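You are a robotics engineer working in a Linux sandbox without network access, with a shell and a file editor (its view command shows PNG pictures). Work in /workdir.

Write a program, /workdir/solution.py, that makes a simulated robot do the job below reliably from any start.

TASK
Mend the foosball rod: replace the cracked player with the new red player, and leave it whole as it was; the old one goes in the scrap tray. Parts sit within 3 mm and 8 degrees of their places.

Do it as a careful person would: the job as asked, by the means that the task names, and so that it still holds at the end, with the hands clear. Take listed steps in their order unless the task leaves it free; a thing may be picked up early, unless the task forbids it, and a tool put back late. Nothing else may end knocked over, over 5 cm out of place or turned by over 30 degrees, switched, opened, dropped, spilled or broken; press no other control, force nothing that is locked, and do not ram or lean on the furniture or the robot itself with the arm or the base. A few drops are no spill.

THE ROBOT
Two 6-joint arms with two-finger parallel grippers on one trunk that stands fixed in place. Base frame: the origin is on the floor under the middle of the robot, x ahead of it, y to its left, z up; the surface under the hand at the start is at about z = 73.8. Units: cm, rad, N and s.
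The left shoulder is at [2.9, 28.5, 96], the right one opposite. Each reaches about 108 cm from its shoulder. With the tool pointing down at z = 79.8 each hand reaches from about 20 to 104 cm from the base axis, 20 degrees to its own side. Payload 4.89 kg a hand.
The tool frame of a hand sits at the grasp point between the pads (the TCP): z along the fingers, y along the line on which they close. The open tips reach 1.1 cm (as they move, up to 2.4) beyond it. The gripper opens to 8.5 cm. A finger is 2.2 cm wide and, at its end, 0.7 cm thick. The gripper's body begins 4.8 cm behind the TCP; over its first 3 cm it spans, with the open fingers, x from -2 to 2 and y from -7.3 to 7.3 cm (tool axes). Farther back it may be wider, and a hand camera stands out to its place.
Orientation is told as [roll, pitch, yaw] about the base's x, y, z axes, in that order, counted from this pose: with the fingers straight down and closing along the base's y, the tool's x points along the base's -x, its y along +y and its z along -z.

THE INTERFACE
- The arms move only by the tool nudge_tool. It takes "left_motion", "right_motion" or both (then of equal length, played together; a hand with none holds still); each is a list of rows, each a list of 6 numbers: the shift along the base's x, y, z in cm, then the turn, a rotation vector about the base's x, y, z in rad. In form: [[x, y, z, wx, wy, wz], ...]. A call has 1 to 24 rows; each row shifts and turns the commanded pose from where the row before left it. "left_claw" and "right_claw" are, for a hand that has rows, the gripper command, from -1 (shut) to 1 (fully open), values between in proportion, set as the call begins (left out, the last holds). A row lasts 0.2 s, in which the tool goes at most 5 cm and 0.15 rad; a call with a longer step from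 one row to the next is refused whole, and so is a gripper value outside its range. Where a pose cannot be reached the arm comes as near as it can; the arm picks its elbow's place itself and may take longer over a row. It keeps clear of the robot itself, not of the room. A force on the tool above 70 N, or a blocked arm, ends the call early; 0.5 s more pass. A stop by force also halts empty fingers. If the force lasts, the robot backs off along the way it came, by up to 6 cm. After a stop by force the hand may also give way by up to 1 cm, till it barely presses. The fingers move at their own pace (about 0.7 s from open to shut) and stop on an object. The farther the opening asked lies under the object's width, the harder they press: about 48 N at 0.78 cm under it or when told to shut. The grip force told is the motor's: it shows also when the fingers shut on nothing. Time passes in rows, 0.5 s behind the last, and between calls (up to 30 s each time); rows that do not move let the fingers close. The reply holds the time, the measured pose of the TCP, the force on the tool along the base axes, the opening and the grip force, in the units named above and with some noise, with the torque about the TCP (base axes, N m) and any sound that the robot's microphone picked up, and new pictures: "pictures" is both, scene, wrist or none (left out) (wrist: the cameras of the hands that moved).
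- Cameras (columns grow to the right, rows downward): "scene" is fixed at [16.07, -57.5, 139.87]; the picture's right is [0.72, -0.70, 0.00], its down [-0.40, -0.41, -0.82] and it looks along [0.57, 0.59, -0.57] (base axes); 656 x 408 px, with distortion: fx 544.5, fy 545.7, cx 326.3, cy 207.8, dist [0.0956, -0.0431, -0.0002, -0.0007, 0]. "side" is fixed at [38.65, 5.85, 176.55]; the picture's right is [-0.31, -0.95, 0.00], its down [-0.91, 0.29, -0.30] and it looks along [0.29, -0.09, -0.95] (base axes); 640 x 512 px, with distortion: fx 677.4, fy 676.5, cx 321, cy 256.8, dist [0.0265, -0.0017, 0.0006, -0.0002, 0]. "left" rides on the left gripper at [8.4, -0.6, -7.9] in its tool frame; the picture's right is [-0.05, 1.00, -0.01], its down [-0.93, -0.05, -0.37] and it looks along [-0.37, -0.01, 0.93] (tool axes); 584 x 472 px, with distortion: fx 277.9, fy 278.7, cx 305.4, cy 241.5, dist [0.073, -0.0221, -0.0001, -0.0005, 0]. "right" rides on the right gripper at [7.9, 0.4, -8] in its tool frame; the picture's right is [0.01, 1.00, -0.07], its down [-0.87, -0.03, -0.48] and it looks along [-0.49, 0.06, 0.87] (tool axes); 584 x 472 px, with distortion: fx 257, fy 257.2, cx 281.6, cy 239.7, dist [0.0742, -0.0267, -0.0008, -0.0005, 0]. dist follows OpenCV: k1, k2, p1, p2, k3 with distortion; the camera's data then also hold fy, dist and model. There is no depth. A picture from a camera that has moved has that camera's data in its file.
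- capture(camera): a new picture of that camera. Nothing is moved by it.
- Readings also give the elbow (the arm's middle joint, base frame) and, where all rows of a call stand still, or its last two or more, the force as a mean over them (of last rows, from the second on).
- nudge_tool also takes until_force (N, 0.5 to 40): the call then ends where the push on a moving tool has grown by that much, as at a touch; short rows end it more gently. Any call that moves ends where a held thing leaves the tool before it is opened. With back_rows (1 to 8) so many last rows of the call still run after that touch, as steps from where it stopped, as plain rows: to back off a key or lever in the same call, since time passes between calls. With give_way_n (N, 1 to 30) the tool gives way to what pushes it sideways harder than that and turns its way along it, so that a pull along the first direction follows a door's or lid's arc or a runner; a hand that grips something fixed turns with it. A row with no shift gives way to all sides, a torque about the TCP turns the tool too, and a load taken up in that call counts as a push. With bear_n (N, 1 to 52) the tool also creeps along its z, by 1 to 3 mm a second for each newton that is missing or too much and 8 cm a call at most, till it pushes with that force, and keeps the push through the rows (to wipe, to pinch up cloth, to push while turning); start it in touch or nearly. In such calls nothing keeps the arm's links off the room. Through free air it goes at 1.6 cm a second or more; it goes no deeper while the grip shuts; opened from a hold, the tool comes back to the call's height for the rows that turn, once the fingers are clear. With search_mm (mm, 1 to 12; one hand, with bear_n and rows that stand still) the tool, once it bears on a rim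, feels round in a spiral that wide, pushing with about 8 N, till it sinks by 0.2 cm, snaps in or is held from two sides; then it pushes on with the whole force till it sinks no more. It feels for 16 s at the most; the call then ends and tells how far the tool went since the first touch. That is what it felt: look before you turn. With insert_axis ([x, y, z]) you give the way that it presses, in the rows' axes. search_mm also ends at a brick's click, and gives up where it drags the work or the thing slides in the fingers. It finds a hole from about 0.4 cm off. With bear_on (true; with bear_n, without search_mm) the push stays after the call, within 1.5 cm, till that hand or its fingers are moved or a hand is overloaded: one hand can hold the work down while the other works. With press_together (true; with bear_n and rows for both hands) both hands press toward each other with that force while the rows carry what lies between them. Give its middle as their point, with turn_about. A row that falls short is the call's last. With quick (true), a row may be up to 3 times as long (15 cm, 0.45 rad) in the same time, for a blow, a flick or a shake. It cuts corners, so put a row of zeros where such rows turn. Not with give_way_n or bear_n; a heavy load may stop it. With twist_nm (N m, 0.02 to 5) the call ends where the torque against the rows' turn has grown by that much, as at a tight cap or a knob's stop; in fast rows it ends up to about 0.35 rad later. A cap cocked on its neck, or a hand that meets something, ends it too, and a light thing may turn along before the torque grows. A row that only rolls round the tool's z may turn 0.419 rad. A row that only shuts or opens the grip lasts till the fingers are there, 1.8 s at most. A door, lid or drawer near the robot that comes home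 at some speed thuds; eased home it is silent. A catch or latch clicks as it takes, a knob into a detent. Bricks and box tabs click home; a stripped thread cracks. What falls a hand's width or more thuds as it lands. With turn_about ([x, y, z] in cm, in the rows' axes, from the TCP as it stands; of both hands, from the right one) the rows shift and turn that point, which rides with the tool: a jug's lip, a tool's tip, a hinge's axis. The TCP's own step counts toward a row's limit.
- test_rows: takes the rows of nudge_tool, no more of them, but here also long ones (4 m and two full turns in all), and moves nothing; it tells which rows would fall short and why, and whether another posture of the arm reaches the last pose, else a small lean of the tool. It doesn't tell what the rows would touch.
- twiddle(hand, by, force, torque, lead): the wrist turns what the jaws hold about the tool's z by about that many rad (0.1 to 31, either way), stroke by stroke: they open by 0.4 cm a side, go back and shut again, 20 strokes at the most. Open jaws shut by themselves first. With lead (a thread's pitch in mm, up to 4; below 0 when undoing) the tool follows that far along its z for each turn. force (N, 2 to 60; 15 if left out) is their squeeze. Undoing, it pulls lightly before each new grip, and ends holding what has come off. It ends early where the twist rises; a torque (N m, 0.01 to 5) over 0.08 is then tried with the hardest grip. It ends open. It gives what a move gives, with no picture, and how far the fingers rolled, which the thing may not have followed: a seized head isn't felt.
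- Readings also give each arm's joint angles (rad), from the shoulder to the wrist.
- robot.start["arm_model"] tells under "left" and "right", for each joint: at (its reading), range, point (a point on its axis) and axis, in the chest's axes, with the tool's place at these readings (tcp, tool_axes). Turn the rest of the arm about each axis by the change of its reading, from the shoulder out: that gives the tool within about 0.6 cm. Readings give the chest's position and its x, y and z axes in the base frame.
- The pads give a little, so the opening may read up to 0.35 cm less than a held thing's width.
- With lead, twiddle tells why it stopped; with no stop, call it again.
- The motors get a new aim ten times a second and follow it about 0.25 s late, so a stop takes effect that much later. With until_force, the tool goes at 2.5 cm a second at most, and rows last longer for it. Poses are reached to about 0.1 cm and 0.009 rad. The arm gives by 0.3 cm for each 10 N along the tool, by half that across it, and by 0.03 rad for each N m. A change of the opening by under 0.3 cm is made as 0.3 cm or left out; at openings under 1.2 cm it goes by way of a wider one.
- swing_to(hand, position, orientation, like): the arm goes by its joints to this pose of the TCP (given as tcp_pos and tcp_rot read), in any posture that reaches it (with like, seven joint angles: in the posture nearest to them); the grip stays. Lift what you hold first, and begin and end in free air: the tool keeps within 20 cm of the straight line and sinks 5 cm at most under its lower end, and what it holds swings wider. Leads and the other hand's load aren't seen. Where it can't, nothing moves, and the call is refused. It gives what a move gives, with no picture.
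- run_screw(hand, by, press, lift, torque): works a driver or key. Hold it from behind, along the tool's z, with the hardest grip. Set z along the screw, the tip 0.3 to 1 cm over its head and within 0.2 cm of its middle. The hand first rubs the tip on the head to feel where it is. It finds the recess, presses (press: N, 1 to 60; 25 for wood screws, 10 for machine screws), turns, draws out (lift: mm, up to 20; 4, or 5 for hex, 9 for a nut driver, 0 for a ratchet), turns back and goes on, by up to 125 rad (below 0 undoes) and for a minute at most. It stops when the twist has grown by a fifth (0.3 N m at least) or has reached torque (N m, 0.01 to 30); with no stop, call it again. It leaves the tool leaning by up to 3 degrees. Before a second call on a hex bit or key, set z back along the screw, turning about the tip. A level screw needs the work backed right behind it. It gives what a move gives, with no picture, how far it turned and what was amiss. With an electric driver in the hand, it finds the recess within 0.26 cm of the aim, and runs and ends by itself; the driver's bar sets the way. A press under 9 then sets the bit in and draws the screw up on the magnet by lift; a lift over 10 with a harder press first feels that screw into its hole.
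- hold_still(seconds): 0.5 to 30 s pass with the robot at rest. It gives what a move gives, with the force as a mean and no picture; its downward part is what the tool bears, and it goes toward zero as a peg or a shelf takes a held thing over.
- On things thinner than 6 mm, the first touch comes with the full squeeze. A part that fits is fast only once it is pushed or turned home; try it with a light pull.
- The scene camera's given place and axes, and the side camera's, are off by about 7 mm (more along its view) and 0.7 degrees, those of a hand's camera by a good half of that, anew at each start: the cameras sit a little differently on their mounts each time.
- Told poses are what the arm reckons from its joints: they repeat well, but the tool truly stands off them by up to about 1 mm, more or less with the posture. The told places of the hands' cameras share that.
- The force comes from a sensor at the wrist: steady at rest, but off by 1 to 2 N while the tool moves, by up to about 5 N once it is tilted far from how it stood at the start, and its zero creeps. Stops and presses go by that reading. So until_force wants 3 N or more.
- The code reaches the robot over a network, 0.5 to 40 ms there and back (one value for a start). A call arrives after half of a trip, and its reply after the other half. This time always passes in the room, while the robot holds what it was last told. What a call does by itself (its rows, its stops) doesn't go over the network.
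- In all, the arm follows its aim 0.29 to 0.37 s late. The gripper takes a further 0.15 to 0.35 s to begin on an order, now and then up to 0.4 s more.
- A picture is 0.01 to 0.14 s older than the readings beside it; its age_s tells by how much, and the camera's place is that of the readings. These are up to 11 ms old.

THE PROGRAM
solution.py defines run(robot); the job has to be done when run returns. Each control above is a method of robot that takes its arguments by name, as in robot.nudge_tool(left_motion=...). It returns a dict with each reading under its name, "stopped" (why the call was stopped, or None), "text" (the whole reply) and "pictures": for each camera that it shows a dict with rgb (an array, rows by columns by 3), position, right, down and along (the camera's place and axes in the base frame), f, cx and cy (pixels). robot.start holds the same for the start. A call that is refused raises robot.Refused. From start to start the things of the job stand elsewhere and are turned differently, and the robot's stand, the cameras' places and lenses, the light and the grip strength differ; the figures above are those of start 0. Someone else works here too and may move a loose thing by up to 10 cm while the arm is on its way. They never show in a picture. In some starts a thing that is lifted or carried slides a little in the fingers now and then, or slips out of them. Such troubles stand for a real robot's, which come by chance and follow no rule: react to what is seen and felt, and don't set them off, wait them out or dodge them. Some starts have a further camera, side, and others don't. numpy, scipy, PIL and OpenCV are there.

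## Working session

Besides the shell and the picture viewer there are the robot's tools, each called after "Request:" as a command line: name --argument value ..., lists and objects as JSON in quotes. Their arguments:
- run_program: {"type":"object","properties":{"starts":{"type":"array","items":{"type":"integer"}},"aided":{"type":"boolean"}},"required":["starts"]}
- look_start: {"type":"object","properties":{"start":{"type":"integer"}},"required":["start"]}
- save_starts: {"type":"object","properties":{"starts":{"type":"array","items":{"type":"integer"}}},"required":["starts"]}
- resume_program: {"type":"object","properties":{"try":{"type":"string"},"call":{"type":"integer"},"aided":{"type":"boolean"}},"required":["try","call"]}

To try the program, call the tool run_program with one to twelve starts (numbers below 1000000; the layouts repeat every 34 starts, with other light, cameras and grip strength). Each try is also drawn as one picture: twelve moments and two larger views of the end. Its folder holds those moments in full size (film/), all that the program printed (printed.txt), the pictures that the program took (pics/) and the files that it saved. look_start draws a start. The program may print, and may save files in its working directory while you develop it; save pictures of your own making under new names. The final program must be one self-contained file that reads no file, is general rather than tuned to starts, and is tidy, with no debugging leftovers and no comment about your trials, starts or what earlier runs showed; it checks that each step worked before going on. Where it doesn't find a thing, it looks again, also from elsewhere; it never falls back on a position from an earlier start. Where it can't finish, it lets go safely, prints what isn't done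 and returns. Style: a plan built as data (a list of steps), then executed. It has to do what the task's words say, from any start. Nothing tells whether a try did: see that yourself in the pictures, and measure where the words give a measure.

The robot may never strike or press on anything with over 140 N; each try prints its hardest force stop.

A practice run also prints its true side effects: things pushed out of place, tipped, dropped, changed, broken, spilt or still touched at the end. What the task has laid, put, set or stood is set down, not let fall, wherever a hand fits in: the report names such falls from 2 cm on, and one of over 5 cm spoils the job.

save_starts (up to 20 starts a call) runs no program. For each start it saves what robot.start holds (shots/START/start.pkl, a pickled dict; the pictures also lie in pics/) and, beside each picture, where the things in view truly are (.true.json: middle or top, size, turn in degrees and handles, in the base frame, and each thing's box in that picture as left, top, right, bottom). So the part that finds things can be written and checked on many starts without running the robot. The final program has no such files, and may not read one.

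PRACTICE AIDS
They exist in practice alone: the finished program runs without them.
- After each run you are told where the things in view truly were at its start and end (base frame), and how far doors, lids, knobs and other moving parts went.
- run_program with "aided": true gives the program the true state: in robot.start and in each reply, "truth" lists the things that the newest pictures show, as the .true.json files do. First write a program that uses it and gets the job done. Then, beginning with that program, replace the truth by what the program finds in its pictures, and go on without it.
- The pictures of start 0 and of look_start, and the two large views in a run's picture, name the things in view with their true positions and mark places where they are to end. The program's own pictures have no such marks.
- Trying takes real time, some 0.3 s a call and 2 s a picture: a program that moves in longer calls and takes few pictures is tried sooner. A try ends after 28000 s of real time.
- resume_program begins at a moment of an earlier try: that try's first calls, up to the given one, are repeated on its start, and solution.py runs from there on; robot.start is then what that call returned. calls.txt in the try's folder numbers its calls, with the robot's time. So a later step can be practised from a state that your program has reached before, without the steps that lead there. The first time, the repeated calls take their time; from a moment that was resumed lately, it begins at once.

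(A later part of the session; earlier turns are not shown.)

Request:
run_program --starts '[204,207,210,213,216,219,222,225,228,231,234,237]' --aided false

```text
start 204: the program ran to its end; ended at 403 s after 186 calls; force stops 0; side effects: none; picture: runs/020_start204/film.png
truly, at the start (base frame, cm): rubber bumper middle [69.5, -5.9, 78.1], turned -97.0 degrees; red player middle [69.4, -7.2, 79.9], turned -97.0 degrees; white spacer middle [69.5, -5.9, 82.7], turned -97.0 degrees; red player middle [57.9, -18.8, 74.8], turned -166.0 degrees; white spacer middle [69.5, -5.9, 88.3], turned -97.0 degrees; red player middle [69.4, -7.2, 91.1], turned -97.0 degrees; rubber bumper middle [69.5, -5.9, 93.0], turned -97.0 degrees; black rod grip middle [69.5, -5.9, 98.9], turned -97.0 degrees; cracked player middle [69.4, -7.2, 85.5], turned -97.0 degrees; scrap tray top [75.3, 17.8, 74.2], turned -108.0 degrees; scrap tray middle [75.3, 17.8, 75.2], turned -108.0 degrees; valve plunger middle [84.3, 39.3, 76.2], turned -126.0 degrees; plunger rest middle [84.8, 40.1, 74.9], turned -126.0 degrees
truly, at the end (base frame, cm): rubber bumper middle [69.5, -5.9, 78.1], turned -97.0 degrees; red player middle [69.4, -7.2, 79.9], turned -97.0 degrees; white spacer middle [69.5, -5.9, 82.7], turned -97.0 degrees; red player middle [69.4, -7.1, 85.5], turned -97.0 degrees; white spacer middle [69.5, -5.8, 88.3], turned -98.0 degrees; red player middle [69.4, -7.2, 91.1], turned -97.0 degrees; rubber bumper middle [69.5, -5.9, 93.0], turned -97.0 degrees; black rod grip middle [69.5, -5.9, 98.9], turned -97.0 degrees; cracked player middle [74.9, 17.8, 75.2], turned 174.0 degrees; scrap tray top [75.3, 17.8, 74.2], turned -108.0 degrees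; skirt spring middle [44.7, -60.8, 74.2], turned -119.0 degrees; yellow bumper skirt middle [50.7, -57.4, 74.6], turned -141.0 degrees
done: find the stand
done: measure the stand
done: find the scrap tray
done: find the new player
done: take off the grip
done: take off the bumper
done: take off the top player
done: take off the spacer
done: scrap the cracked player
setback: the new player is not where it was
done: put on the new player
done: put back the spacer
done: put back the top player
done: put back the bumper
done: put back the grip
done: see that the players stand square
done: take the hands away

start 207: the program ran to its end; ended at 395 s after 172 calls; force stops 0; side effects: none; picture: runs/020_start207/film.png
truly, at the start (base frame, cm): rubber bumper middle [74.9, 25.8, 78.6], turned -94.0 degrees; red player middle [74.8, 24.6, 80.5], turned -94.0 degrees; white spacer middle [74.9, 25.8, 83.3], turned -94.0 degrees; red player middle [86.9, 22.1, 75.3], turned 70.0 degrees; white spacer middle [74.9, 25.8, 88.9], turned -94.0 degrees; red player middle [74.8, 24.5, 91.6], turned -94.0 degrees; rubber bumper middle [74.9, 25.8, 93.5], turned -94.0 degrees; black rod grip middle [74.9, 25.8, 99.5], turned -94.0 degrees; cracked player middle [74.8, 24.5, 86.1], turned -94.0 degrees; scrap tray top [79.4, 50.1, 74.7], turned -75.0 degrees; scrap tray middle [79.4, 50.1, 75.7], turned -75.0 degrees
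truly, at the end (base frame, cm): rubber bumper middle [74.9, 25.8, 78.6], turned -94.0 degrees; red player middle [74.8, 24.6, 80.5], turned -94.0 degrees; white spacer middle [74.9, 25.8, 83.3], turned -94.0 degrees; red player middle [74.9, 24.6, 86.1], turned -94.0 degrees; white spacer middle [74.9, 25.9, 88.9], turned -95.0 degrees; red player middle [74.9, 24.6, 91.6], turned -94.0 degrees; rubber bumper middle [75.0, 25.9, 93.6], turned -94.0 degrees; black rod grip middle [74.9, 25.8, 99.5], turned -94.0 degrees; cracked player middle [79.0, 49.6, 75.7], turned -169.0 degrees; scrap tray top [79.4, 50.1, 74.7], turned -75.0 degrees
done: find the stand
done: measure the stand
done: find the scrap tray
done: find the new player
done: take off the grip
done: take off the bumper
done: take off the top player
done: take off the spacer
done: scrap the cracked player
done: put on the new player
done: put back the spacer
done: put back the top player
done: put back the bumper
done: put back the grip
done: see that the players stand square
done: take the hands away

start 210: the program ran to its end; ended at 569 s after 251 calls; force stops 0; side effects: none; picture: runs/020_start210/film.png
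truly, at the start (base frame, cm): rubber bumper middle [76.1, -9.9, 78.7], turned -86.0 degrees; red player middle [76.2, -11.1, 80.6], turned -86.0 degrees; white spacer middle [76.1, -9.9, 83.4], turned -86.0 degrees; red player middle [66.7, 1.3, 75.4], turned -145.0 degrees; white spacer middle [76.1, -9.9, 88.9], turned -86.0 degrees; red player middle [76.2, -11.2, 91.7], turned -86.0 degrees; rubber bumper middle [76.1, -9.9, 93.6], turned -86.0 degrees; black rod grip middle [76.1, -9.9, 99.5], turned -86.0 degrees; cracked player middle [76.2, -11.2, 86.1], turned -86.0 degrees; scrap tray top [78.8, 18.0, 74.8], turned -72.0 degrees
truly, at the end (base frame, cm): rubber bumper middle [76.1, -9.9, 78.7], turned -86.0 degrees; red player middle [76.2, -11.1, 80.6], turned -86.0 degrees; white spacer middle [76.1, -9.9, 83.4], turned -86.0 degrees; red player middle [76.2, -11.1, 86.1], turned -86.0 degrees; white spacer middle [76.1, -9.8, 88.9], turned 92.0 degrees; red player middle [76.2, -11.1, 91.7], turned -86.0 degrees; rubber bumper middle [76.1, -9.9, 93.6], turned -76.0 degrees; black rod grip middle [76.1, -9.9, 99.5], turned -86.0 degrees; cracked player middle [78.5, 17.9, 75.8], turned -161.0 degrees; scrap tray top [78.8, 18.0, 74.8], turned -72.0 degrees
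done: find the stand
done: measure the stand
done: find the scrap tray
done: find the new player
done: take off the grip
done: take off the bumper
done: take off the top player
setback: the spacer slipped out of the fingers
done: take off the spacer
done: scrap the cracked player
setback: the new player is not where it was
setback: the new player slipped out of the fingers
done: put on the new player
done: put back the spacer
done: put back the top player
done: put back the bumper
done: put back the grip
done: see that the players stand square
done: take the hands away

start 213: the program ran to its end; ended at 603 s after 262 calls; force stops 0; side effects: none; picture: runs/020_start213/film.png
truly, at the start (base frame, cm): rubber bumper middle [73.4, -37.2, 77.5], turned -89.0 degrees; red player middle [73.4, -38.5, 79.3], turned -89.0 degrees; white spacer middle [73.4, -37.2, 82.1], turned -89.0 degrees; red player middle [81.5, -52.2, 74.2], turned -69.0 degrees; white spacer middle [73.4, -37.2, 87.7], turned -89.0 degrees; red player middle [73.4, -38.5, 90.5], turned -89.0 degrees; rubber bumper middle [73.4, -37.3, 92.4], turned -89.0 degrees; black rod grip middle [73.4, -37.2, 98.3], turned -89.0 degrees; cracked player middle [73.4, -38.5, 84.9], turned -89.0 degrees; scrap tray top [77.9, -13.3, 73.6], turned -88.0 degrees; scrap tray middle [77.9, -13.3, 74.6], turned -88.0 degrees
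truly, at the end (base frame, cm): rubber bumper middle [73.4, -37.2, 77.5], turned -89.0 degrees; red player middle [73.4, -38.5, 79.3], turned -89.0 degrees; white spacer middle [73.4, -37.2, 82.1], turned -89.0 degrees; red player middle [73.4, -38.4, 84.9], turned -89.0 degrees; white spacer middle [73.4, -37.1, 87.7], turned -91.0 degrees; red player middle [73.4, -38.5, 90.5], turned -89.0 degrees; rubber bumper middle [73.4, -37.2, 92.4], turned -81.0 degrees; black rod grip middle [73.4, -37.2, 98.3], turned -89.0 degrees; cracked player middle [77.9, -13.3, 74.6], turned -179.0 degrees; scrap tray top [77.9, -13.3, 73.6], turned -88.0 degrees
done: find the stand
done: measure the stand
done: find the scrap tray
done: find the new player
done: take off the grip
done: take off the bumper
done: take off the top player
done: take off the spacer
done: scrap the cracked player
setback: the new player is not where it was
setback: the new player slipped out of the fingers
setback: the new player slipped out of the fingers
done: put on the new player
done: put back the spacer
done: put back the top player
setback: the bumper slipped out of the fingers
done: put back the bumper
done: put back the grip
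done: see that the players stand square
done: take the hands away

start 216: the program ran to its end; ended at 485 s after 210 calls; force stops 0; side effects: none; picture: runs/020_start216/film.png
truly, at the start (base frame, cm): rubber bumper middle [83.9, -20.1, 77.7], turned -129.0 degrees; red player middle [83.1, -21.1, 79.6], turned -129.0 degrees; white spacer middle [83.9, -20.1, 82.4], turned -129.0 degrees; red player middle [76.7, -15.0, 74.4], turned 4.0 degrees; white spacer middle [83.9, -20.1, 87.9], turned -129.0 degrees; red player middle [83.1, -21.1, 90.7], turned -129.0 degrees; rubber bumper middle [83.9, -20.1, 92.6], turned -129.0 degrees; black rod grip middle [83.9, -20.1, 98.5], turned -129.0 degrees; cracked player middle [83.1, -21.1, 85.1], turned -129.0 degrees; scrap tray top [103.0, 0.2, 73.8], turned -123.0 degrees; red bumper cap middle [54.8, -53.4, 74.4], turned -129.0 degrees; kicker ring middle [67.3, -64.9, 76.0], turned 179.0 degrees; orange bumper lamp middle [59.3, -64.8, 75.5], turned 179.0 degrees; yellow bumper skirt middle [45.1, -44.0, 74.2], turned -143.0 degrees; white bumper body middle [46.4, -59.6, 74.9], turned -106.0 degrees; drilled oak block middle [65.1, -65.0, 74.3], turned 179.0 degrees
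truly, at the end (base frame, cm): rubber bumper middle [83.9, -20.1, 77.7], turned -129.0 degrees; red player middle [83.1, -21.1, 79.6], turned -129.0 degrees; white spacer middle [83.9, -20.1, 82.4], turned -129.0 degrees; red player middle [83.1, -21.0, 85.1], turned -129.0 degrees; white spacer middle [84.0, -20.1, 87.9], turned -129.0 degrees; red player middle [83.2, -21.1, 90.7], turned -129.0 degrees; rubber bumper middle [83.9, -20.1, 92.6], turned -128.0 degrees; black rod grip middle [83.9, -20.1, 98.5], turned -126.0 degrees; cracked player middle [101.7, -0.8, 74.8], turned 156.0 degrees; scrap tray top [103.0, 0.2, 73.8], turned -123.0 degrees; white bumper body middle [46.4, -59.6, 74.9], turned -106.0 degrees; skirt spring middle [42.4, -54.3, 73.8], turned -87.0 degrees; pinball playfield piece middle [31.5, -74.7, 76.9], turned -82.0 degrees; yellow bumper skirt middle [45.1, -44.0, 74.2], turned -143.0 degrees; red bumper cap middle [54.8, -53.4, 74.4], turned -129.0 degrees
done: find the stand
done: measure the stand
done: find the scrap tray
done: find the new player
done: take off the grip
done: take off the bumper
done: take off the top player
done: take off the spacer
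done: scrap the cracked player
done: put on the new player
done: put back the spacer
done: put back the top player
done: put back the bumper
done: put back the grip
done: see that the players stand square
done: take the hands away

start 219: the program ran to its end; ended at 445 s after 199 calls; force stops 0; side effects: none; picture: runs/020_start219/film.png
truly, at the start (base frame, cm): rubber bumper middle [71.0, -23.4, 77.9], turned -80.0 degrees; red player middle [71.2, -24.6, 79.8], turned -80.0 degrees; white spacer middle [71.0, -23.4, 82.6], turned -80.0 degrees; red player middle [81.4, -44.6, 74.6], turned -170.0 degrees; white spacer middle [71.0, -23.4, 88.2], turned -80.0 degrees; red player middle [71.2, -24.7, 90.9], turned -80.0 degrees; rubber bumper middle [71.0, -23.4, 92.8], turned -80.0 degrees; black rod grip middle [71.0, -23.4, 98.8], turned -80.0 degrees; cracked player middle [71.2, -24.6, 85.4], turned -80.0 degrees; scrap tray top [70.9, 5.8, 74.0], turned -91.0 degrees
truly, at the end (base frame, cm): rubber bumper middle [71.0, -23.4, 77.9], turned -80.0 degrees; red player middle [71.2, -24.6, 79.8], turned -80.0 degrees; white spacer middle [71.0, -23.4, 82.6], turned -80.0 degrees; red player middle [71.2, -24.6, 85.4], turned -80.0 degrees; white spacer middle [71.0, -23.3, 88.2], turned 172.0 degrees; red player middle [71.2, -24.6, 90.9], turned -81.0 degrees; rubber bumper middle [71.0, -23.4, 92.9], turned -79.0 degrees; black rod grip middle [71.0, -23.4, 98.8], turned -81.0 degrees; cracked player middle [70.6, 6.2, 75.0], turned -142.0 degrees; scrap tray top [70.9, 5.8, 74.0], turned -91.0 degrees; ball lever middle [55.5, 66.8, 77.8], turned -80.0 degrees
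done: find the stand
done: measure the stand
done: find the scrap tray
done: find the new player
done: take off the grip
done: take off the bumper
done: take off the top player
setback: the spacer slipped out of the fingers
done: take off the spacer
done: scrap the cracked player
setback: the new player is not where it was
done: put on the new player
done: put back the spacer
done: put back the top player
done: put back the bumper
done: put back the grip
done: see that the players stand square
done: take the hands away

start 222: the program ran to its end; ended at 395 s after 175 calls; force stops 0; side effects: none; picture: runs/020_start222/film.png
truly, at the start (base frame, cm): rubber bumper middle [83.7, 18.7, 78.0], turned -59.0 degrees; red player middle [84.3, 17.6, 79.9], turned -59.0 degrees; white spacer middle [83.7, 18.7, 82.7], turned -59.0 degrees; red player middle [91.9, 27.0, 74.7], turned -50.0 degrees; white spacer middle [83.7, 18.6, 88.2], turned -59.0 degrees; red player middle [84.3, 17.5, 91.0], turned -59.0 degrees; rubber bumper middle [83.7, 18.6, 92.9], turned -59.0 degrees; black rod grip middle [83.7, 18.7, 98.8], turned -59.0 degrees; cracked player middle [84.3, 17.6, 85.4], turned -59.0 degrees; scrap tray top [74.0, 44.8, 74.1], turned -58.0 degrees; valve plunger middle [58.6, 67.3, 76.1], turned -9.0 degrees
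truly, at the end (base frame, cm): rubber bumper middle [83.7, 18.7, 78.0], turned -59.0 degrees; red player middle [84.3, 17.6, 79.9], turned -59.0 degrees; white spacer middle [83.7, 18.7, 82.7], turned -59.0 degrees; red player middle [84.3, 17.6, 85.4], turned -60.0 degrees; white spacer middle [83.7, 18.7, 88.2], turned -59.0 degrees; red player middle [84.3, 17.6, 91.0], turned -60.0 degrees; rubber bumper middle [83.7, 18.7, 93.0], turned -58.0 degrees; black rod grip middle [83.7, 18.7, 98.8], turned -59.0 degrees; cracked player middle [73.3, 45.2, 75.1], turned 31.0 degrees; scrap tray top [74.0, 44.8, 74.1], turned -58.0 degrees
done: find the stand
done: measure the stand
done: find the scrap tray
done: find the new player
done: take off the grip
done: take off the bumper
done: take off the top player
done: take off the spacer
done: scrap the cracked player
done: put on the new player
done: put back the spacer
done: put back the top player
done: put back the bumper
done: put back the grip
done: see that the players stand square
done: take the hands away

start 225: the program ran to its end; ended at 458 s after 203 calls; force stops 0; side effects: none; picture: runs/020_start225/film.png
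truly, at the start (base frame, cm): rubber bumper middle [78.6, 20.9, 78.2], turned -95.0 degrees; red player middle [78.5, 19.7, 80.1], turned -95.0 degrees; white spacer middle [78.6, 20.9, 82.9], turned -95.0 degrees; red player middle [66.8, 26.0, 74.9], turned -2.0 degrees; white spacer middle [78.6, 20.9, 88.5], turned -95.0 degrees; red player middle [78.5, 19.6, 91.3], turned -95.0 degrees; rubber bumper middle [78.6, 20.9, 93.2], turned -95.0 degrees; black rod grip middle [78.6, 20.9, 99.1], turned -95.0 degrees; cracked player middle [78.5, 19.6, 85.7], turned -95.0 degrees; scrap tray top [85.0, 49.0, 74.3], turned -76.0 degrees
truly, at the end (base frame, cm): rubber bumper middle [78.6, 20.9, 78.2], turned -95.0 degrees; red player middle [78.5, 19.6, 80.1], turned -95.0 degrees; white spacer middle [78.6, 20.9, 82.9], turned -95.0 degrees; red player middle [78.5, 19.6, 85.7], turned -95.0 degrees; white spacer middle [78.7, 21.0, 88.5], turned -85.0 degrees; red player middle [78.6, 19.6, 91.3], turned -92.0 degrees; rubber bumper middle [78.6, 20.9, 93.2], turned -3.0 degrees; black rod grip middle [78.6, 20.9, 99.1], turned -94.0 degrees; cracked player middle [84.7, 48.9, 75.3], turned -170.0 degrees; scrap tray top [85.0, 49.0, 74.3], turned -76.0 degrees
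done: find the stand
done: measure the stand
done: find the scrap tray
done: find the new player
done: take off the grip
done: take off the bumper
done: take off the top player
done: take off the spacer
done: scrap the cracked player
done: put on the new player
done: put back the spacer
done: put back the top player
setback: the bumper slipped out of the fingers
done: put back the bumper
done: put back the grip
done: see that the players stand square
done: take the hands away

start 228: the program ran to its end; ended at 526 s after 240 calls; force stops 0; side effects: none; picture: runs/020_start228/film.png
truly, at the start (base frame, cm): rubber bumper middle [71.2, 27.3, 79.1], turned -85.0 degrees; red player middle [71.3, 26.0, 81.0], turned -85.0 degrees; white spacer middle [71.2, 27.3, 83.8], turned -85.0 degrees; red player middle [77.9, 16.2, 75.8], turned -132.0 degrees; white spacer middle [71.2, 27.3, 89.3], turned -85.0 degrees; red player middle [71.3, 26.0, 92.1], turned -85.0 degrees; rubber bumper middle [71.2, 27.3, 94.0], turned -85.0 degrees; black rod grip middle [71.2, 27.3, 99.9], turned -85.0 degrees; cracked player middle [71.3, 26.0, 86.5], turned -85.0 degrees; scrap tray top [70.9, 53.0, 75.2], turned -95.0 degrees
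truly, at the end (base frame, cm): rubber bumper middle [71.2, 27.3, 79.1], turned -85.0 degrees; red player middle [71.3, 26.0, 81.0], turned -85.0 degrees; white spacer middle [71.2, 27.3, 83.8], turned -85.0 degrees; red player middle [71.4, 26.1, 86.5], turned -85.0 degrees; white spacer middle [71.2, 27.4, 89.3], turned -75.0 degrees; red player middle [71.3, 26.0, 92.1], turned -87.0 degrees; rubber bumper middle [71.2, 27.3, 94.0], turned -85.0 degrees; black rod grip middle [71.2, 27.3, 99.9], turned 27.0 degrees; cracked player middle [70.8, 53.8, 76.2], turned -145.0 degrees; scrap tray top [70.9, 53.0, 75.2], turned -95.0 degrees
done: find the stand
done: measure the stand
done: find the scrap tray
done: find the new player
done: take off the grip
done: take off the bumper
done: take off the top player
done: take off the spacer
done: scrap the cracked player
setback: the new player is not where it was
done: put on the new player
done: put back the spacer
done: put back the top player
done: put back the bumper
setback: the grip slipped out of the fingers
done: put back the grip
done: see that the players stand square
done: take the hands away

start 231: the program ran to its end; ended at 393 s after 173 calls; force stops 0; side effects: none; picture: runs/020_start231/film.png
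truly, at the start (base frame, cm): rubber bumper middle [79.8, -4.2, 77.5], turned -104.0 degrees; red player middle [79.5, -5.4, 79.4], turned -104.0 degrees; white spacer middle [79.8, -4.2, 82.2], turned -104.0 degrees; red player middle [76.3, -19.3, 74.2], turned -148.0 degrees; white spacer middle [79.8, -4.2, 87.8], turned -104.0 degrees; red player middle [79.5, -5.5, 90.6], turned -104.0 degrees; rubber bumper middle [79.8, -4.2, 92.5], turned -104.0 degrees; black rod grip middle [79.8, -4.2, 98.4], turned -104.0 degrees; cracked player middle [79.5, -5.5, 85.0], turned -104.0 degrees; scrap tray top [88.3, 18.8, 73.6], turned -86.0 degrees
truly, at the end (base frame, cm): rubber bumper middle [79.8, -4.2, 77.5], turned -104.0 degrees; red player middle [79.5, -5.4, 79.4], turned -104.0 degrees; white spacer middle [79.8, -4.2, 82.2], turned -104.0 degrees; red player middle [79.5, -5.4, 85.0], turned -103.0 degrees; white spacer middle [79.8, -4.2, 87.8], turned -104.0 degrees; red player middle [79.5, -5.4, 90.6], turned -103.0 degrees; rubber bumper middle [79.8, -4.2, 92.5], turned -100.0 degrees; black rod grip middle [79.8, -4.2, 98.4], turned -104.0 degrees; cracked player middle [88.1, 17.5, 74.6], turned -179.0 degrees; scrap tray top [88.3, 18.8, 73.6], turned -86.0 degrees
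done: find the stand
done: measure the stand
done: find the scrap tray
done: find the new player
done: take off the grip
done: take off the bumper
done: take off the top player
done: take off the spacer
done: scrap the cracked player
done: put on the new player
done: put back the spacer
done: put back the top player
done: put back the bumper
done: put back the grip
done: see that the players stand square
done: take the hands away

start 234: the program ran to its end; ended at 384 s after 175 calls; force stops 0; side effects: none; picture: runs/020_start234/film.png
truly, at the start (base frame, cm): rubber bumper middle [69.3, -6.2, 77.8], turned -96.0 degrees; red player middle [69.2, -7.5, 79.7], turned -96.0 degrees; white spacer middle [69.3, -6.2, 82.5], turned -96.0 degrees; red player middle [61.1, -17.2, 74.5], turned -19.0 degrees; white spacer middle [69.3, -6.3, 88.1], turned -96.0 degrees; red player middle [69.2, -7.5, 90.9], turned -96.0 degrees; rubber bumper middle [69.3, -6.3, 92.8], turned -96.0 degrees; black rod grip middle [69.3, -6.2, 98.7], turned -96.0 degrees; cracked player middle [69.2, -7.5, 85.3], turned -96.0 degrees; scrap tray top [74.8, 16.7, 73.9], turned -113.0 degrees
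truly, at the end (base frame, cm): rubber bumper middle [69.3, -6.2, 77.8], turned -96.0 degrees; red player middle [69.2, -7.5, 79.7], turned -96.0 degrees; white spacer middle [69.3, -6.2, 82.5], turned -96.0 degrees; red player middle [69.2, -7.5, 85.3], turned -97.0 degrees; white spacer middle [69.4, -6.2, 88.1], turned -98.0 degrees; red player middle [69.2, -7.5, 90.8], turned -96.0 degrees; rubber bumper middle [69.3, -6.2, 92.8], turned -89.0 degrees; black rod grip middle [69.3, -6.2, 98.7], turned -96.0 degrees; cracked player middle [74.4, 16.3, 74.9], turned 158.0 degrees; scrap tray top [74.8, 16.7, 73.9], turned -113.0 degrees; skirt spring middle [51.3, -62.1, 74.0], turned -72.0 degrees; yellow bumper skirt middle [52.4, -55.3, 74.4], turned -127.0 degrees
done: find the stand
done: measure the stand
done: find the scrap tray
done: find the new player
done: take off the grip
done: take off the bumper
done: take off the top player
done: take off the spacer
setback: the cracked player slipped out of the fingers
done: scrap the cracked player
done: put on the new player
done: put back the spacer
done: put back the top player
done: put back the bumper
done: put back the grip
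done: see that the players stand square
done: take the hands away

start 237: the program ran to its end; ended at 379 s after 161 calls; force stops 0; side effects: none; picture: runs/020_start237/film.png
truly, at the start (base frame, cm): rubber bumper middle [75.6, 13.6, 78.9], turned -97.0 degrees; red player middle [75.5, 12.3, 80.8], turned -97.0 degrees; white spacer middle [75.6, 13.5, 83.6], turned -97.0 degrees; red player middle [84.4, -6.5, 75.6], turned -1.0 degrees; white spacer middle [75.6, 13.5, 89.2], turned -97.0 degrees; red player middle [75.5, 12.2, 91.9], turned -97.0 degrees; rubber bumper middle [75.6, 13.5, 93.9], turned -97.0 degrees; black rod grip middle [75.6, 13.6, 99.8], turned -97.0 degrees; cracked player middle [75.5, 12.3, 86.4], turned -97.0 degrees; scrap tray top [83.1, 37.5, 75.0], turned -112.0 degrees; scrap tray middle [83.1, 37.5, 76.0], turned -112.0 degrees
truly, at the end (base frame, cm): rubber bumper middle [75.6, 13.6, 78.9], turned -97.0 degrees; red player middle [75.5, 12.3, 80.8], turned -97.0 degrees; white spacer middle [75.6, 13.5, 83.6], turned -97.0 degrees; red player middle [75.5, 12.3, 86.4], turned -97.0 degrees; white spacer middle [75.7, 13.6, 89.2], turned -91.0 degrees; red player middle [75.5, 12.3, 91.9], turned -97.0 degrees; rubber bumper middle [75.6, 13.5, 93.9], turned -93.0 degrees; black rod grip middle [75.6, 13.6, 99.8], turned -92.0 degrees; cracked player middle [83.2, 38.4, 76.0], turned -157.0 degrees; scrap tray top [83.1, 37.5, 75.0], turned -112.0 degrees
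done: find the stand
done: measure the stand
done: find the scrap tray
done: find the new player
done: take off the grip
done: take off the bumper
done: take off the top player
done: take off the spacer
done: scrap the cracked player
done: put on the new player
done: put back the spacer
done: put back the top player
done: put back the bumper
done: put back the grip
done: see that the players stand square
done: take the hands away
```

View /workdir/runs/020_start228/film.png

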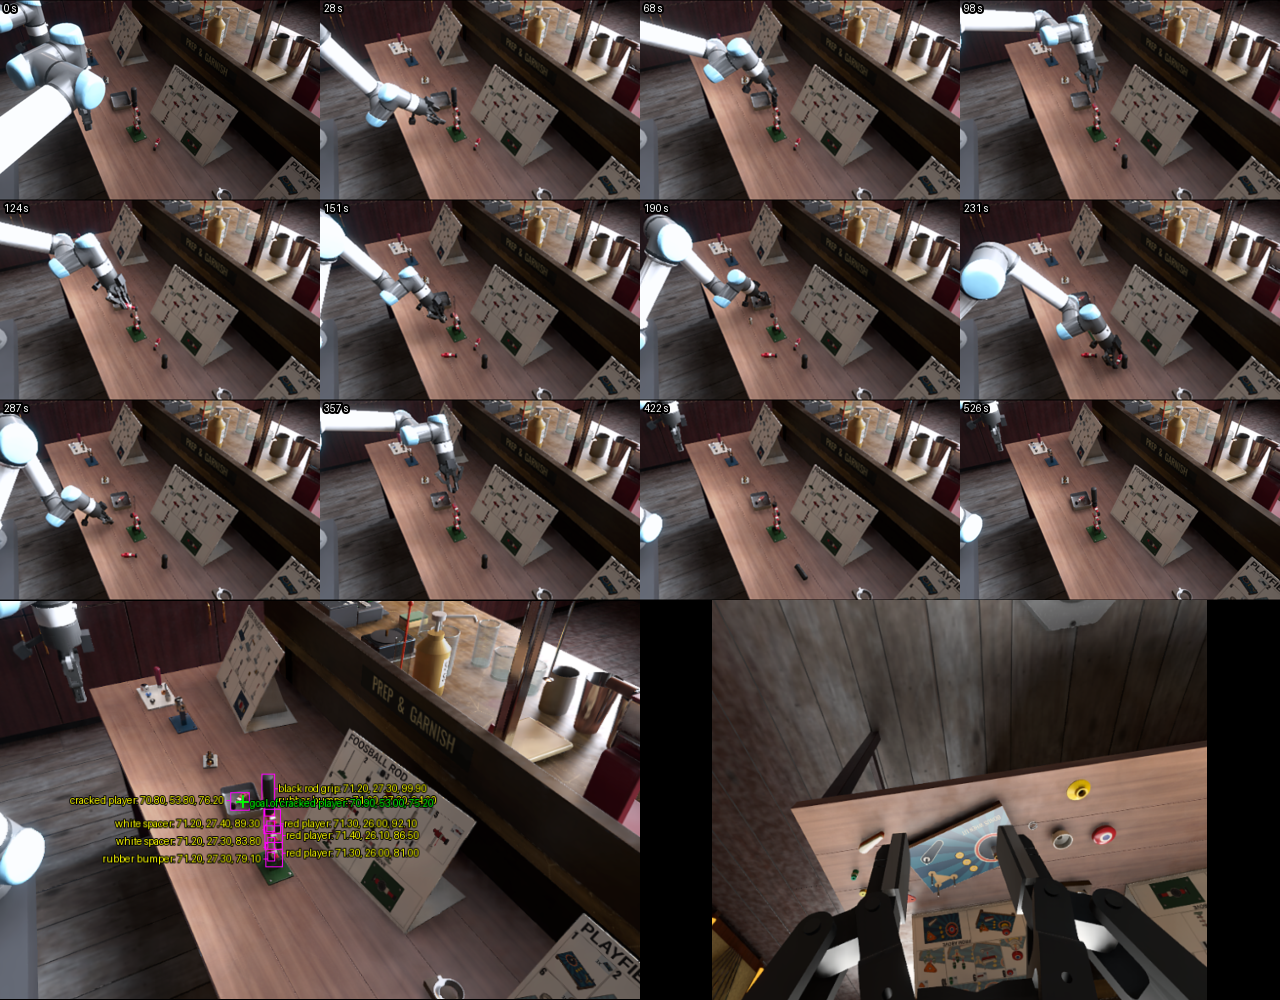

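```bash
cd /workdir && ls runs/020_start228 runs/020_start228/pics | tr '\n' ' ' | cut -c1-1500
```

```text
runs/020_start228: calls.txt film film.png pics printed.txt solution.py  runs/020_start228/pics: 000_left.json 000_left.png 000_right.json 000_right.png 000_scene.json 000_scene.png 000_side.json 000_side.png 004_left.json 004_left.png 007_left.json 007_left.png 010_left.json 010_left.png 012_left.json 012_left.png 015_left.json 015_left.png 017_left.json 017_left.png 020_left.json 020_left.png 022_left.json 022_left.png 039_left.json 039_left.png 054_left.json 054_left.png 068_left.json 068_left.png 082_left.json 082_left.png 100_left.json 100_left.png 102_left.json 102_left.png 105_left.json 105_left.png 107_left.json 107_left.png 109_left.json 109_left.png 112_left.json 112_left.png 114_left.json 114_left.png 116_left.json 116_left.png 126_left.json 126_left.png 128_left.json 128_left.png 144_left.json 144_left.png 146_left.json 146_left.png 164_left.json 164_left.png 166_left.json 166_left.png 181_left.json 181_left.png 183_left.json 183_left.png 201_left.json 201_left.png 203_left.json 203_left.png 215_left.json 215_left.png 217_left.json 217_left.png 219_left.json 219_left.png 221_left.json 221_left.png 226_right.json 226_right.png 228_right.json 228_right.png 230_right.json 230_right.png 232_right.json 232_right.png 234_right.json 234_right.png 236_right.json 236_right.png 239_right.json 239_right.png 247_right.json 247_right.png 251_left.json 251_left.png 270_left.json 270_left.png 272_left.json 272_left.png 274_left.json 274_left.png 276_left.json 276_left.png 278_le
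```

Request:
run_program --starts '[307,310,313,316,319,322,325,328,331,334,337]' --aided false

```text
start 307: the program ran to its end; ended at 382 s after 168 calls; force stops 0; side effects: none; picture: runs/021_start307/film.png
truly, at the start (base frame, cm): rubber bumper middle [67.5, -13.7, 78.0], turned -90.0 degrees; red player middle [67.5, -15.0, 79.9], turned -90.0 degrees; white spacer middle [67.5, -13.7, 82.7], turned -90.0 degrees; red player middle [52.9, -19.7, 74.7], turned -79.0 degrees; white spacer middle [67.5, -13.8, 88.3], turned -90.0 degrees; red player middle [67.5, -15.0, 91.1], turned -90.0 degrees; rubber bumper middle [67.5, -13.8, 93.0], turned -90.0 degrees; black rod grip middle [67.5, -13.7, 98.9], turned -90.0 degrees; cracked player middle [67.5, -15.0, 85.5], turned -90.0 degrees; scrap tray top [69.0, 13.5, 74.1], turned -76.0 degrees
truly, at the end (base frame, cm): rubber bumper middle [67.5, -13.7, 78.0], turned -90.0 degrees; red player middle [67.5, -15.0, 79.9], turned -90.0 degrees; white spacer middle [67.5, -13.7, 82.7], turned -90.0 degrees; red player middle [67.5, -15.0, 85.5], turned -90.0 degrees; white spacer middle [67.5, -13.7, 88.3], turned -88.0 degrees; red player middle [67.5, -15.0, 91.1], turned -89.0 degrees; rubber bumper middle [67.5, -13.7, 93.0], turned -90.0 degrees; black rod grip middle [67.5, -13.7, 98.9], turned -89.0 degrees; cracked player middle [68.9, 13.4, 75.1], turned -165.0 degrees; scrap tray top [69.0, 13.5, 74.1], turned -76.0 degrees; yellow bumper skirt middle [48.5, -61.4, 74.6], turned -81.0 degrees
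done: find the stand
done: measure the stand
done: find the scrap tray
done: find the new player
done: take off the grip
done: take off the bumper
done: take off the top player
done: take off the spacer
done: scrap the cracked player
done: put on the new player
done: put back the spacer
done: put back the top player
done: put back the bumper
done: put back the grip
done: see that the players stand square
done: take the hands away

start 310: the program ran to its end; ended at 388 s after 179 calls; force stops 0; side effects: none; picture: runs/021_start310/film.png
truly, at the start (base frame, cm): rubber bumper middle [65.5, 6.8, 78.8], turned -79.0 degrees; red player middle [65.7, 5.5, 80.7], turned -79.0 degrees; white spacer middle [65.5, 6.8, 83.5], turned -79.0 degrees; red player middle [77.7, 10.5, 75.5], turned 75.0 degrees; white spacer middle [65.5, 6.7, 89.0], turned -79.0 degrees; red player middle [65.7, 5.5, 91.8], turned -79.0 degrees; rubber bumper middle [65.5, 6.7, 93.7], turned -79.0 degrees; black rod grip middle [65.5, 6.8, 99.6], turned -79.0 degrees; cracked player middle [65.7, 5.5, 86.2], turned -79.0 degrees; scrap tray top [63.5, 32.4, 74.9], turned -73.0 degrees
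truly, at the end (base frame, cm): rubber bumper middle [65.5, 6.8, 78.8], turned -79.0 degrees; red player middle [65.7, 5.5, 80.7], turned -79.0 degrees; white spacer middle [65.5, 6.8, 83.5], turned -79.0 degrees; red player middle [65.7, 5.5, 86.2], turned -80.0 degrees; white spacer middle [65.5, 6.8, 89.0], turned -79.0 degrees; red player middle [65.7, 5.5, 91.8], turned -79.0 degrees; rubber bumper middle [65.5, 6.8, 93.8], turned -77.0 degrees; black rod grip middle [65.5, 6.8, 99.6], turned -79.0 degrees; cracked player middle [63.0, 32.9, 75.9], turned -138.0 degrees; scrap tray top [63.5, 32.4, 74.9], turned -73.0 degrees
done: find the stand
done: measure the stand
done: find the scrap tray
done: find the new player
done: take off the grip
done: take off the bumper
done: take off the top player
done: take off the spacer
done: scrap the cracked player
done: put on the new player
done: put back the spacer
done: put back the top player
done: put back the bumper
done: put back the grip
done: see that the players stand square
done: take the hands away

start 313: the program ran to its end; ended at 407 s after 179 calls; force stops 0; side effects: none; picture: runs/021_start313/film.png
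truly, at the start (base frame, cm): rubber bumper middle [72.7, -17.2, 79.0], turned -80.0 degrees; red player middle [72.9, -18.4, 80.8], turned -80.0 degrees; white spacer middle [72.7, -17.2, 83.6], turned -80.0 degrees; red player middle [81.2, -28.7, 75.7], turned 3.0 degrees; white spacer middle [72.7, -17.2, 89.2], turned -80.0 degrees; red player middle [72.9, -18.5, 92.0], turned -80.0 degrees; rubber bumper middle [72.7, -17.2, 93.9], turned -80.0 degrees; black rod grip middle [72.7, -17.2, 99.8], turned -80.0 degrees; cracked player middle [72.9, -18.5, 86.4], turned -80.0 degrees; scrap tray top [71.6, 7.5, 75.1], turned -97.0 degrees; scrap tray middle [71.6, 7.5, 76.1], turned -97.0 degrees; valve plunger middle [67.0, 35.7, 77.1], turned -35.0 degrees
truly, at the end (base frame, cm): rubber bumper middle [72.7, -17.2, 79.0], turned -80.0 degrees; red player middle [72.9, -18.4, 80.8], turned -80.0 degrees; white spacer middle [72.7, -17.2, 83.6], turned -80.0 degrees; red player middle [73.0, -18.4, 86.4], turned -80.0 degrees; white spacer middle [72.7, -17.1, 89.2], turned -81.0 degrees; red player middle [72.9, -18.4, 92.0], turned -80.0 degrees; rubber bumper middle [72.8, -17.2, 93.9], turned -70.0 degrees; black rod grip middle [72.7, -17.2, 99.8], turned -80.0 degrees; cracked player middle [71.3, 8.2, 76.1], turned -140.0 degrees; scrap tray top [71.6, 7.5, 75.1], turned -97.0 degrees; ball lever middle [56.8, 72.9, 78.9], turned -80.0 degrees
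done: find the stand
done: measure the stand
done: find the scrap tray
done: find the new player
done: take off the grip
done: take off the bumper
done: take off the top player
done: take off the spacer
done: scrap the cracked player
done: put on the new player
done: put back the spacer
done: put back the top player
done: put back the bumper
done: put back the grip
done: see that the players stand square
done: take the hands away

start 316: the program ran to its end; ended at 389 s after 177 calls; force stops 0; side effects: none; picture: runs/021_start316/film.png
truly, at the start (base frame, cm): rubber bumper middle [72.0, -14.6, 79.0], turned -104.0 degrees; red player middle [71.7, -15.8, 80.9], turned -104.0 degrees; white spacer middle [72.0, -14.6, 83.7], turned -104.0 degrees; red player middle [71.4, -37.8, 75.7], turned 52.0 degrees; white spacer middle [72.0, -14.6, 89.3], turned -104.0 degrees; red player middle [71.6, -15.9, 92.1], turned -104.0 degrees; rubber bumper middle [71.9, -14.6, 94.0], turned -104.0 degrees; black rod grip middle [72.0, -14.6, 99.9], turned -104.0 degrees; cracked player middle [71.7, -15.8, 86.5], turned -104.0 degrees; scrap tray top [82.6, 8.3, 75.1], turned -109.0 degrees
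truly, at the end (base frame, cm): rubber bumper middle [72.0, -14.6, 79.0], turned -104.0 degrees; red player middle [71.7, -15.8, 80.9], turned -104.0 degrees; white spacer middle [72.0, -14.6, 83.7], turned -104.0 degrees; red player middle [71.7, -15.8, 86.5], turned -104.0 degrees; white spacer middle [72.0, -14.6, 89.3], turned -106.0 degrees; red player middle [71.6, -15.8, 92.1], turned -104.0 degrees; rubber bumper middle [72.0, -14.6, 94.0], turned -105.0 degrees; black rod grip middle [72.0, -14.6, 99.9], turned -104.0 degrees; cracked player middle [82.1, 7.9, 76.1], turned 166.0 degrees; scrap tray top [82.6, 8.3, 75.1], turned -109.0 degrees; yellow bumper skirt middle [50.6, -54.2, 75.6], turned -59.0 degrees; skirt spring middle [42.5, -70.8, 75.2], turned -149.0 degrees; white bumper body middle [52.2, -66.7, 76.3], turned -160.0 degrees
done: find the stand
done: measure the stand
done: find the scrap tray
done: find the new player
done: take off the grip
done: take off the bumper
done: take off the top player
done: take off the spacer
done: scrap the cracked player
done: put on the new player
done: put back the spacer
done: put back the top player
done: put back the bumper
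done: put back the grip
done: see that the players stand square
done: take the hands away

start 319: the program ran to its end; ended at 401 s after 166 calls; force stops 0; side effects: none; picture: runs/021_start319/film.png
truly, at the start (base frame, cm): rubber bumper middle [73.9, -3.7, 78.7], turned -84.0 degrees; red player middle [74.1, -5.0, 80.6], turned -84.0 degrees; white spacer middle [73.9, -3.7, 83.4], turned -84.0 degrees; red player middle [91.5, -19.6, 75.4], turned 91.0 degrees; white spacer middle [73.9, -3.7, 89.0], turned -84.0 degrees; red player middle [74.1, -5.0, 91.7], turned -84.0 degrees; rubber bumper middle [73.9, -3.8, 93.6], turned -84.0 degrees; black rod grip middle [73.9, -3.7, 99.6], turned -84.0 degrees; cracked player middle [74.1, -5.0, 86.2], turned -84.0 degrees; scrap tray top [76.8, 24.8, 74.8], turned -67.0 degrees
truly, at the end (base frame, cm): rubber bumper middle [73.9, -3.7, 78.7], turned -84.0 degrees; red player middle [74.1, -5.0, 80.6], turned -84.0 degrees; white spacer middle [73.9, -3.7, 83.4], turned -84.0 degrees; red player middle [74.1, -5.0, 86.2], turned -84.0 degrees; white spacer middle [74.0, -3.7, 89.0], turned -85.0 degrees; red player middle [74.1, -5.0, 91.7], turned -85.0 degrees; rubber bumper middle [74.0, -3.7, 93.7], turned -81.0 degrees; black rod grip middle [73.9, -3.7, 99.6], turned -84.0 degrees; cracked player middle [76.6, 24.8, 75.8], turned -160.0 degrees; scrap tray top [76.8, 24.8, 74.8], turned -67.0 degrees
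done: find the stand
done: measure the stand
done: find the scrap tray
done: find the new player
done: take off the grip
done: take off the bumper
done: take off the top player
done: take off the spacer
done: scrap the cracked player
done: put on the new player
done: put back the spacer
done: put back the top player
done: put back the bumper
done: put back the grip
done: see that the players stand square
done: take the hands away

start 322: the program ran to its end; ended at 429 s after 195 calls; force stops 0; side effects: none; picture: runs/021_start322/film.png
truly, at the start (base frame, cm): rubber bumper middle [80.2, -17.4, 78.1], turned -85.0 degrees; red player middle [80.3, -18.7, 79.9], turned -85.0 degrees; white spacer middle [80.2, -17.5, 82.7], turned -85.0 degrees; red player middle [66.5, -28.6, 74.8], turned -88.0 degrees; white spacer middle [80.2, -17.5, 88.3], turned -85.0 degrees; red player middle [80.3, -18.8, 91.1], turned -85.0 degrees; rubber bumper middle [80.2, -17.5, 93.0], turned -85.0 degrees; black rod grip middle [80.2, -17.4, 98.9], turned -85.0 degrees; cracked player middle [80.3, -18.7, 85.5], turned -85.0 degrees; scrap tray top [81.8, 6.8, 74.2], turned -66.0 degrees
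truly, at the end (base frame, cm): rubber bumper middle [80.2, -17.4, 78.1], turned -85.0 degrees; red player middle [80.3, -18.7, 79.9], turned -85.0 degrees; white spacer middle [80.2, -17.5, 82.7], turned -85.0 degrees; red player middle [80.4, -18.7, 85.5], turned -84.0 degrees; white spacer middle [80.2, -17.4, 88.3], turned -72.0 degrees; red player middle [80.3, -18.7, 91.1], turned -85.0 degrees; rubber bumper middle [80.2, -17.5, 93.0], turned -82.0 degrees; black rod grip middle [80.2, -17.4, 98.9], turned -73.0 degrees; cracked player middle [81.4, 6.4, 75.2], turned -160.0 degrees; scrap tray top [81.8, 6.8, 74.2], turned -66.0 degrees
done: find the stand
done: measure the stand
done: find the scrap tray
done: find the new player
done: take off the grip
done: take off the bumper
done: take off the top player
done: take off the spacer
done: scrap the cracked player
done: put on the new player
done: put back the spacer
done: put back the top player
done: put back the bumper
setback: the grip slipped out of the fingers
done: put back the grip
done: see that the players stand square
done: take the hands away

start 325: the program ran to its end; ended at 399 s after 175 calls; force stops 0; side effects: none; picture: runs/021_start325/film.png
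truly, at the start (base frame, cm): rubber bumper middle [71.7, -15.0, 79.1], turned -76.0 degrees; red player middle [72.0, -16.2, 81.0], turned -76.0 degrees; white spacer middle [71.7, -15.0, 83.8], turned -76.0 degrees; red player middle [73.0, -23.9, 75.8], turned 24.0 degrees; white spacer middle [71.7, -15.0, 89.3], turned -76.0 degrees; red player middle [72.0, -16.3, 92.1], turned -76.0 degrees; rubber bumper middle [71.7, -15.0, 94.0], turned -76.0 degrees; black rod grip middle [71.7, -15.0, 99.9], turned -76.0 degrees; cracked player middle [72.0, -16.3, 86.5], turned -76.0 degrees; scrap tray top [70.7, 9.1, 75.2], turned -76.0 degrees; valve plunger middle [59.9, 31.3, 77.2], turned -55.0 degrees; plunger rest middle [59.4, 32.1, 75.9], turned -55.0 degrees; scrap tray middle [70.7, 9.1, 76.2], turned -76.0 degrees
truly, at the end (base frame, cm): rubber bumper middle [71.7, -15.0, 79.1], turned -76.0 degrees; red player middle [72.0, -16.2, 81.0], turned -76.0 degrees; white spacer middle [71.7, -15.0, 83.8], turned -76.0 degrees; red player middle [72.0, -16.2, 86.5], turned -75.0 degrees; white spacer middle [71.7, -14.9, 89.3], turned -64.0 degrees; red player middle [72.0, -16.2, 92.1], turned -75.0 degrees; rubber bumper middle [71.7, -15.0, 94.1], turned -73.0 degrees; black rod grip middle [71.7, -15.0, 99.9], turned -76.0 degrees; cracked player middle [70.7, 9.3, 76.2], turned -167.0 degrees; scrap tray top [70.7, 9.1, 75.2], turned -76.0 degrees
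done: find the stand
done: measure the stand
done: find the scrap tray
done: find the new player
done: take off the grip
done: take off the bumper
done: take off the top player
done: take off the spacer
done: scrap the cracked player
done: put on the new player
done: put back the spacer
done: put back the top player
done: put back the bumper
done: put back the grip
done: see that the players stand square
done: take the hands away

start 328: the program ran to its end; ended at 406 s after 191 calls; force stops 0; side effects: none; picture: runs/021_start328/film.png
truly, at the start (base frame, cm): rubber bumper middle [86.9, -13.0, 78.7], turned -88.0 degrees; red player middle [86.9, -14.3, 80.6], turned -88.0 degrees; white spacer middle [86.9, -13.0, 83.4], turned -88.0 degrees; red player middle [77.2, -17.8, 75.4], turned -29.0 degrees; white spacer middle [86.9, -13.0, 88.9], turned -88.0 degrees; red player middle [86.9, -14.3, 91.7], turned -88.0 degrees; rubber bumper middle [86.9, -13.0, 93.6], turned -88.0 degrees; black rod grip middle [86.9, -13.0, 99.5], turned -88.0 degrees; cracked player middle [86.9, -14.3, 86.1], turned -88.0 degrees; scrap tray top [87.5, 13.7, 74.8], turned -76.0 degrees
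truly, at the end (base frame, cm): rubber bumper middle [86.9, -13.0, 78.7], turned -88.0 degrees; red player middle [86.9, -14.3, 80.6], turned -88.0 degrees; white spacer middle [86.9, -13.0, 83.4], turned -88.0 degrees; red player middle [86.9, -14.2, 86.1], turned -89.0 degrees; white spacer middle [86.8, -13.0, 88.9], turned -91.0 degrees; red player middle [86.9, -14.3, 91.7], turned -88.0 degrees; rubber bumper middle [86.9, -13.0, 93.6], turned -93.0 degrees; black rod grip middle [86.9, -13.0, 99.5], turned -88.0 degrees; cracked player middle [87.0, 13.6, 75.8], turned -163.0 degrees; scrap tray top [87.5, 13.7, 74.8], turned -76.0 degrees
done: find the stand
done: measure the stand
done: find the scrap tray
done: find the new player
done: take off the grip
done: take off the bumper
done: take off the top player
done: take off the spacer
done: scrap the cracked player
done: put on the new player
done: put back the spacer
done: put back the top player
done: put back the bumper
done: put back the grip
done: see that the players stand square
done: take the hands away

start 331: the program ran to its end; ended at 388 s after 171 calls; force stops 0; side effects: none; picture: runs/021_start331/film.png
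truly, at the start (base frame, cm): rubber bumper middle [70.1, 31.4, 78.1], turned -94.0 degrees; red player middle [70.0, 30.1, 80.0], turned -94.0 degrees; white spacer middle [70.1, 31.3, 82.8], turned -94.0 degrees; red player middle [60.8, 17.7, 74.8], turned -6.0 degrees; white spacer middle [70.1, 31.3, 88.4], turned -94.0 degrees; red player middle [70.0, 30.0, 91.2], turned -94.0 degrees; rubber bumper middle [70.1, 31.3, 93.1], turned -94.0 degrees; black rod grip middle [70.1, 31.4, 99.0], turned -94.0 degrees; cracked player middle [70.0, 30.1, 85.6], turned -94.0 degrees; scrap tray top [74.9, 54.8, 74.2], turned -107.0 degrees
truly, at the end (base frame, cm): rubber bumper middle [70.1, 31.4, 78.1], turned -94.0 degrees; red player middle [70.0, 30.1, 80.0], turned -94.0 degrees; white spacer middle [70.1, 31.3, 82.8], turned -94.0 degrees; red player middle [70.0, 30.1, 85.6], turned -94.0 degrees; white spacer middle [70.1, 31.4, 88.4], turned -92.0 degrees; red player middle [70.1, 30.1, 91.2], turned -94.0 degrees; rubber bumper middle [70.2, 31.4, 93.1], turned -81.0 degrees; black rod grip middle [70.1, 31.4, 99.0], turned -94.0 degrees; cracked player middle [74.7, 55.6, 75.2], turned -154.0 degrees; scrap tray top [74.9, 54.8, 74.2], turned -107.0 degrees
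done: find the stand
done: measure the stand
done: find the scrap tray
done: find the new player
done: take off the grip
done: take off the bumper
done: take off the top player
done: take off the spacer
done: scrap the cracked player
done: put on the new player
done: put back the spacer
done: put back the top player
done: put back the bumper
done: put back the grip
done: see that the players stand square
done: take the hands away

start 334: the program ran to its end; ended at 415 s after 195 calls; force stops 0; side effects: none; picture: runs/021_start334/film.png
truly, at the start (base frame, cm): rubber bumper middle [76.5, -20.6, 78.0], turned -93.0 degrees; red player middle [76.4, -21.9, 79.8], turned -93.0 degrees; white spacer middle [76.5, -20.6, 82.6], turned -93.0 degrees; red player middle [83.5, -28.8, 74.7], turned -87.0 degrees; white spacer middle [76.5, -20.7, 88.2], turned -93.0 degrees; red player middle [76.4, -21.9, 91.0], turned -93.0 degrees; rubber bumper middle [76.5, -20.7, 92.9], turned -93.0 degrees; black rod grip middle [76.5, -20.6, 98.8], turned -93.0 degrees; cracked player middle [76.4, -21.9, 85.4], turned -93.0 degrees; scrap tray top [82.1, 7.1, 74.1], turned -74.0 degrees
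truly, at the end (base frame, cm): rubber bumper middle [76.5, -20.6, 78.0], turned -93.0 degrees; red player middle [76.4, -21.9, 79.8], turned -93.0 degrees; white spacer middle [76.5, -20.6, 82.6], turned -93.0 degrees; red player middle [76.4, -21.9, 85.4], turned -93.0 degrees; white spacer middle [76.5, -20.6, 88.2], turned -95.0 degrees; red player middle [76.4, -21.9, 91.0], turned -93.0 degrees; rubber bumper middle [76.5, -20.6, 92.9], turned 121.0 degrees; black rod grip middle [76.5, -20.6, 98.8], turned -93.0 degrees; cracked player middle [81.1, 7.0, 75.1], turned -168.0 degrees; scrap tray top [82.1, 7.1, 74.1], turned -74.0 degrees
done: find the stand
done: measure the stand
done: find the scrap tray
done: find the new player
done: take off the grip
setback: the bumper slipped out of the fingers
done: take off the bumper
done: take off the top player
done: take off the spacer
done: scrap the cracked player
done: put on the new player
done: put back the spacer
done: put back the top player
done: put back the bumper
done: put back the grip
done: see that the players stand square
done: take the hands away

start 337: the program ran to its end; ended at 390 s after 174 calls; force stops 0; side effects: none; picture: runs/021_start337/film.png
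truly, at the start (base frame, cm): rubber bumper middle [81.6, -14.7, 77.6], turned -76.0 degrees; red player middle [81.9, -16.0, 79.5], turned -76.0 degrees; white spacer middle [81.6, -14.7, 82.3], turned -76.0 degrees; red player middle [88.5, -33.7, 74.3], turned -35.0 degrees; white spacer middle [81.7, -14.8, 87.9], turned -76.0 degrees; red player middle [82.0, -16.0, 90.7], turned -76.0 degrees; rubber bumper middle [81.7, -14.8, 92.6], turned -76.0 degrees; black rod grip middle [81.6, -14.7, 98.5], turned -76.0 degrees; cracked player middle [82.0, -16.0, 85.1], turned -76.0 degrees; scrap tray top [81.4, 9.4, 73.7], turned -79.0 degrees
truly, at the end (base frame, cm): rubber bumper middle [81.6, -14.7, 77.6], turned -76.0 degrees; red player middle [82.0, -16.0, 79.5], turned -76.0 degrees; white spacer middle [81.6, -14.8, 82.3], turned -76.0 degrees; red player middle [81.9, -16.0, 85.1], turned -76.0 degrees; white spacer middle [81.7, -14.7, 87.9], turned -66.0 degrees; red player middle [82.0, -16.0, 90.6], turned -76.0 degrees; rubber bumper middle [81.7, -14.7, 92.6], turned -65.0 degrees; black rod grip middle [81.6, -14.7, 98.5], turned -76.0 degrees; cracked player middle [80.9, 9.8, 74.7], turned -122.0 degrees; scrap tray top [81.4, 9.4, 73.7], turned -79.0 degrees
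done: find the stand
done: measure the stand
done: find the scrap tray
done: find the new player
done: take off the grip
done: take off the bumper
done: take off the top player
done: take off the spacer
done: scrap the cracked player
done: put on the new player
done: put back the spacer
done: put back the top player
done: put back the bumper
done: put back the grip
done: see that the players stand square
done: take the hands away
```

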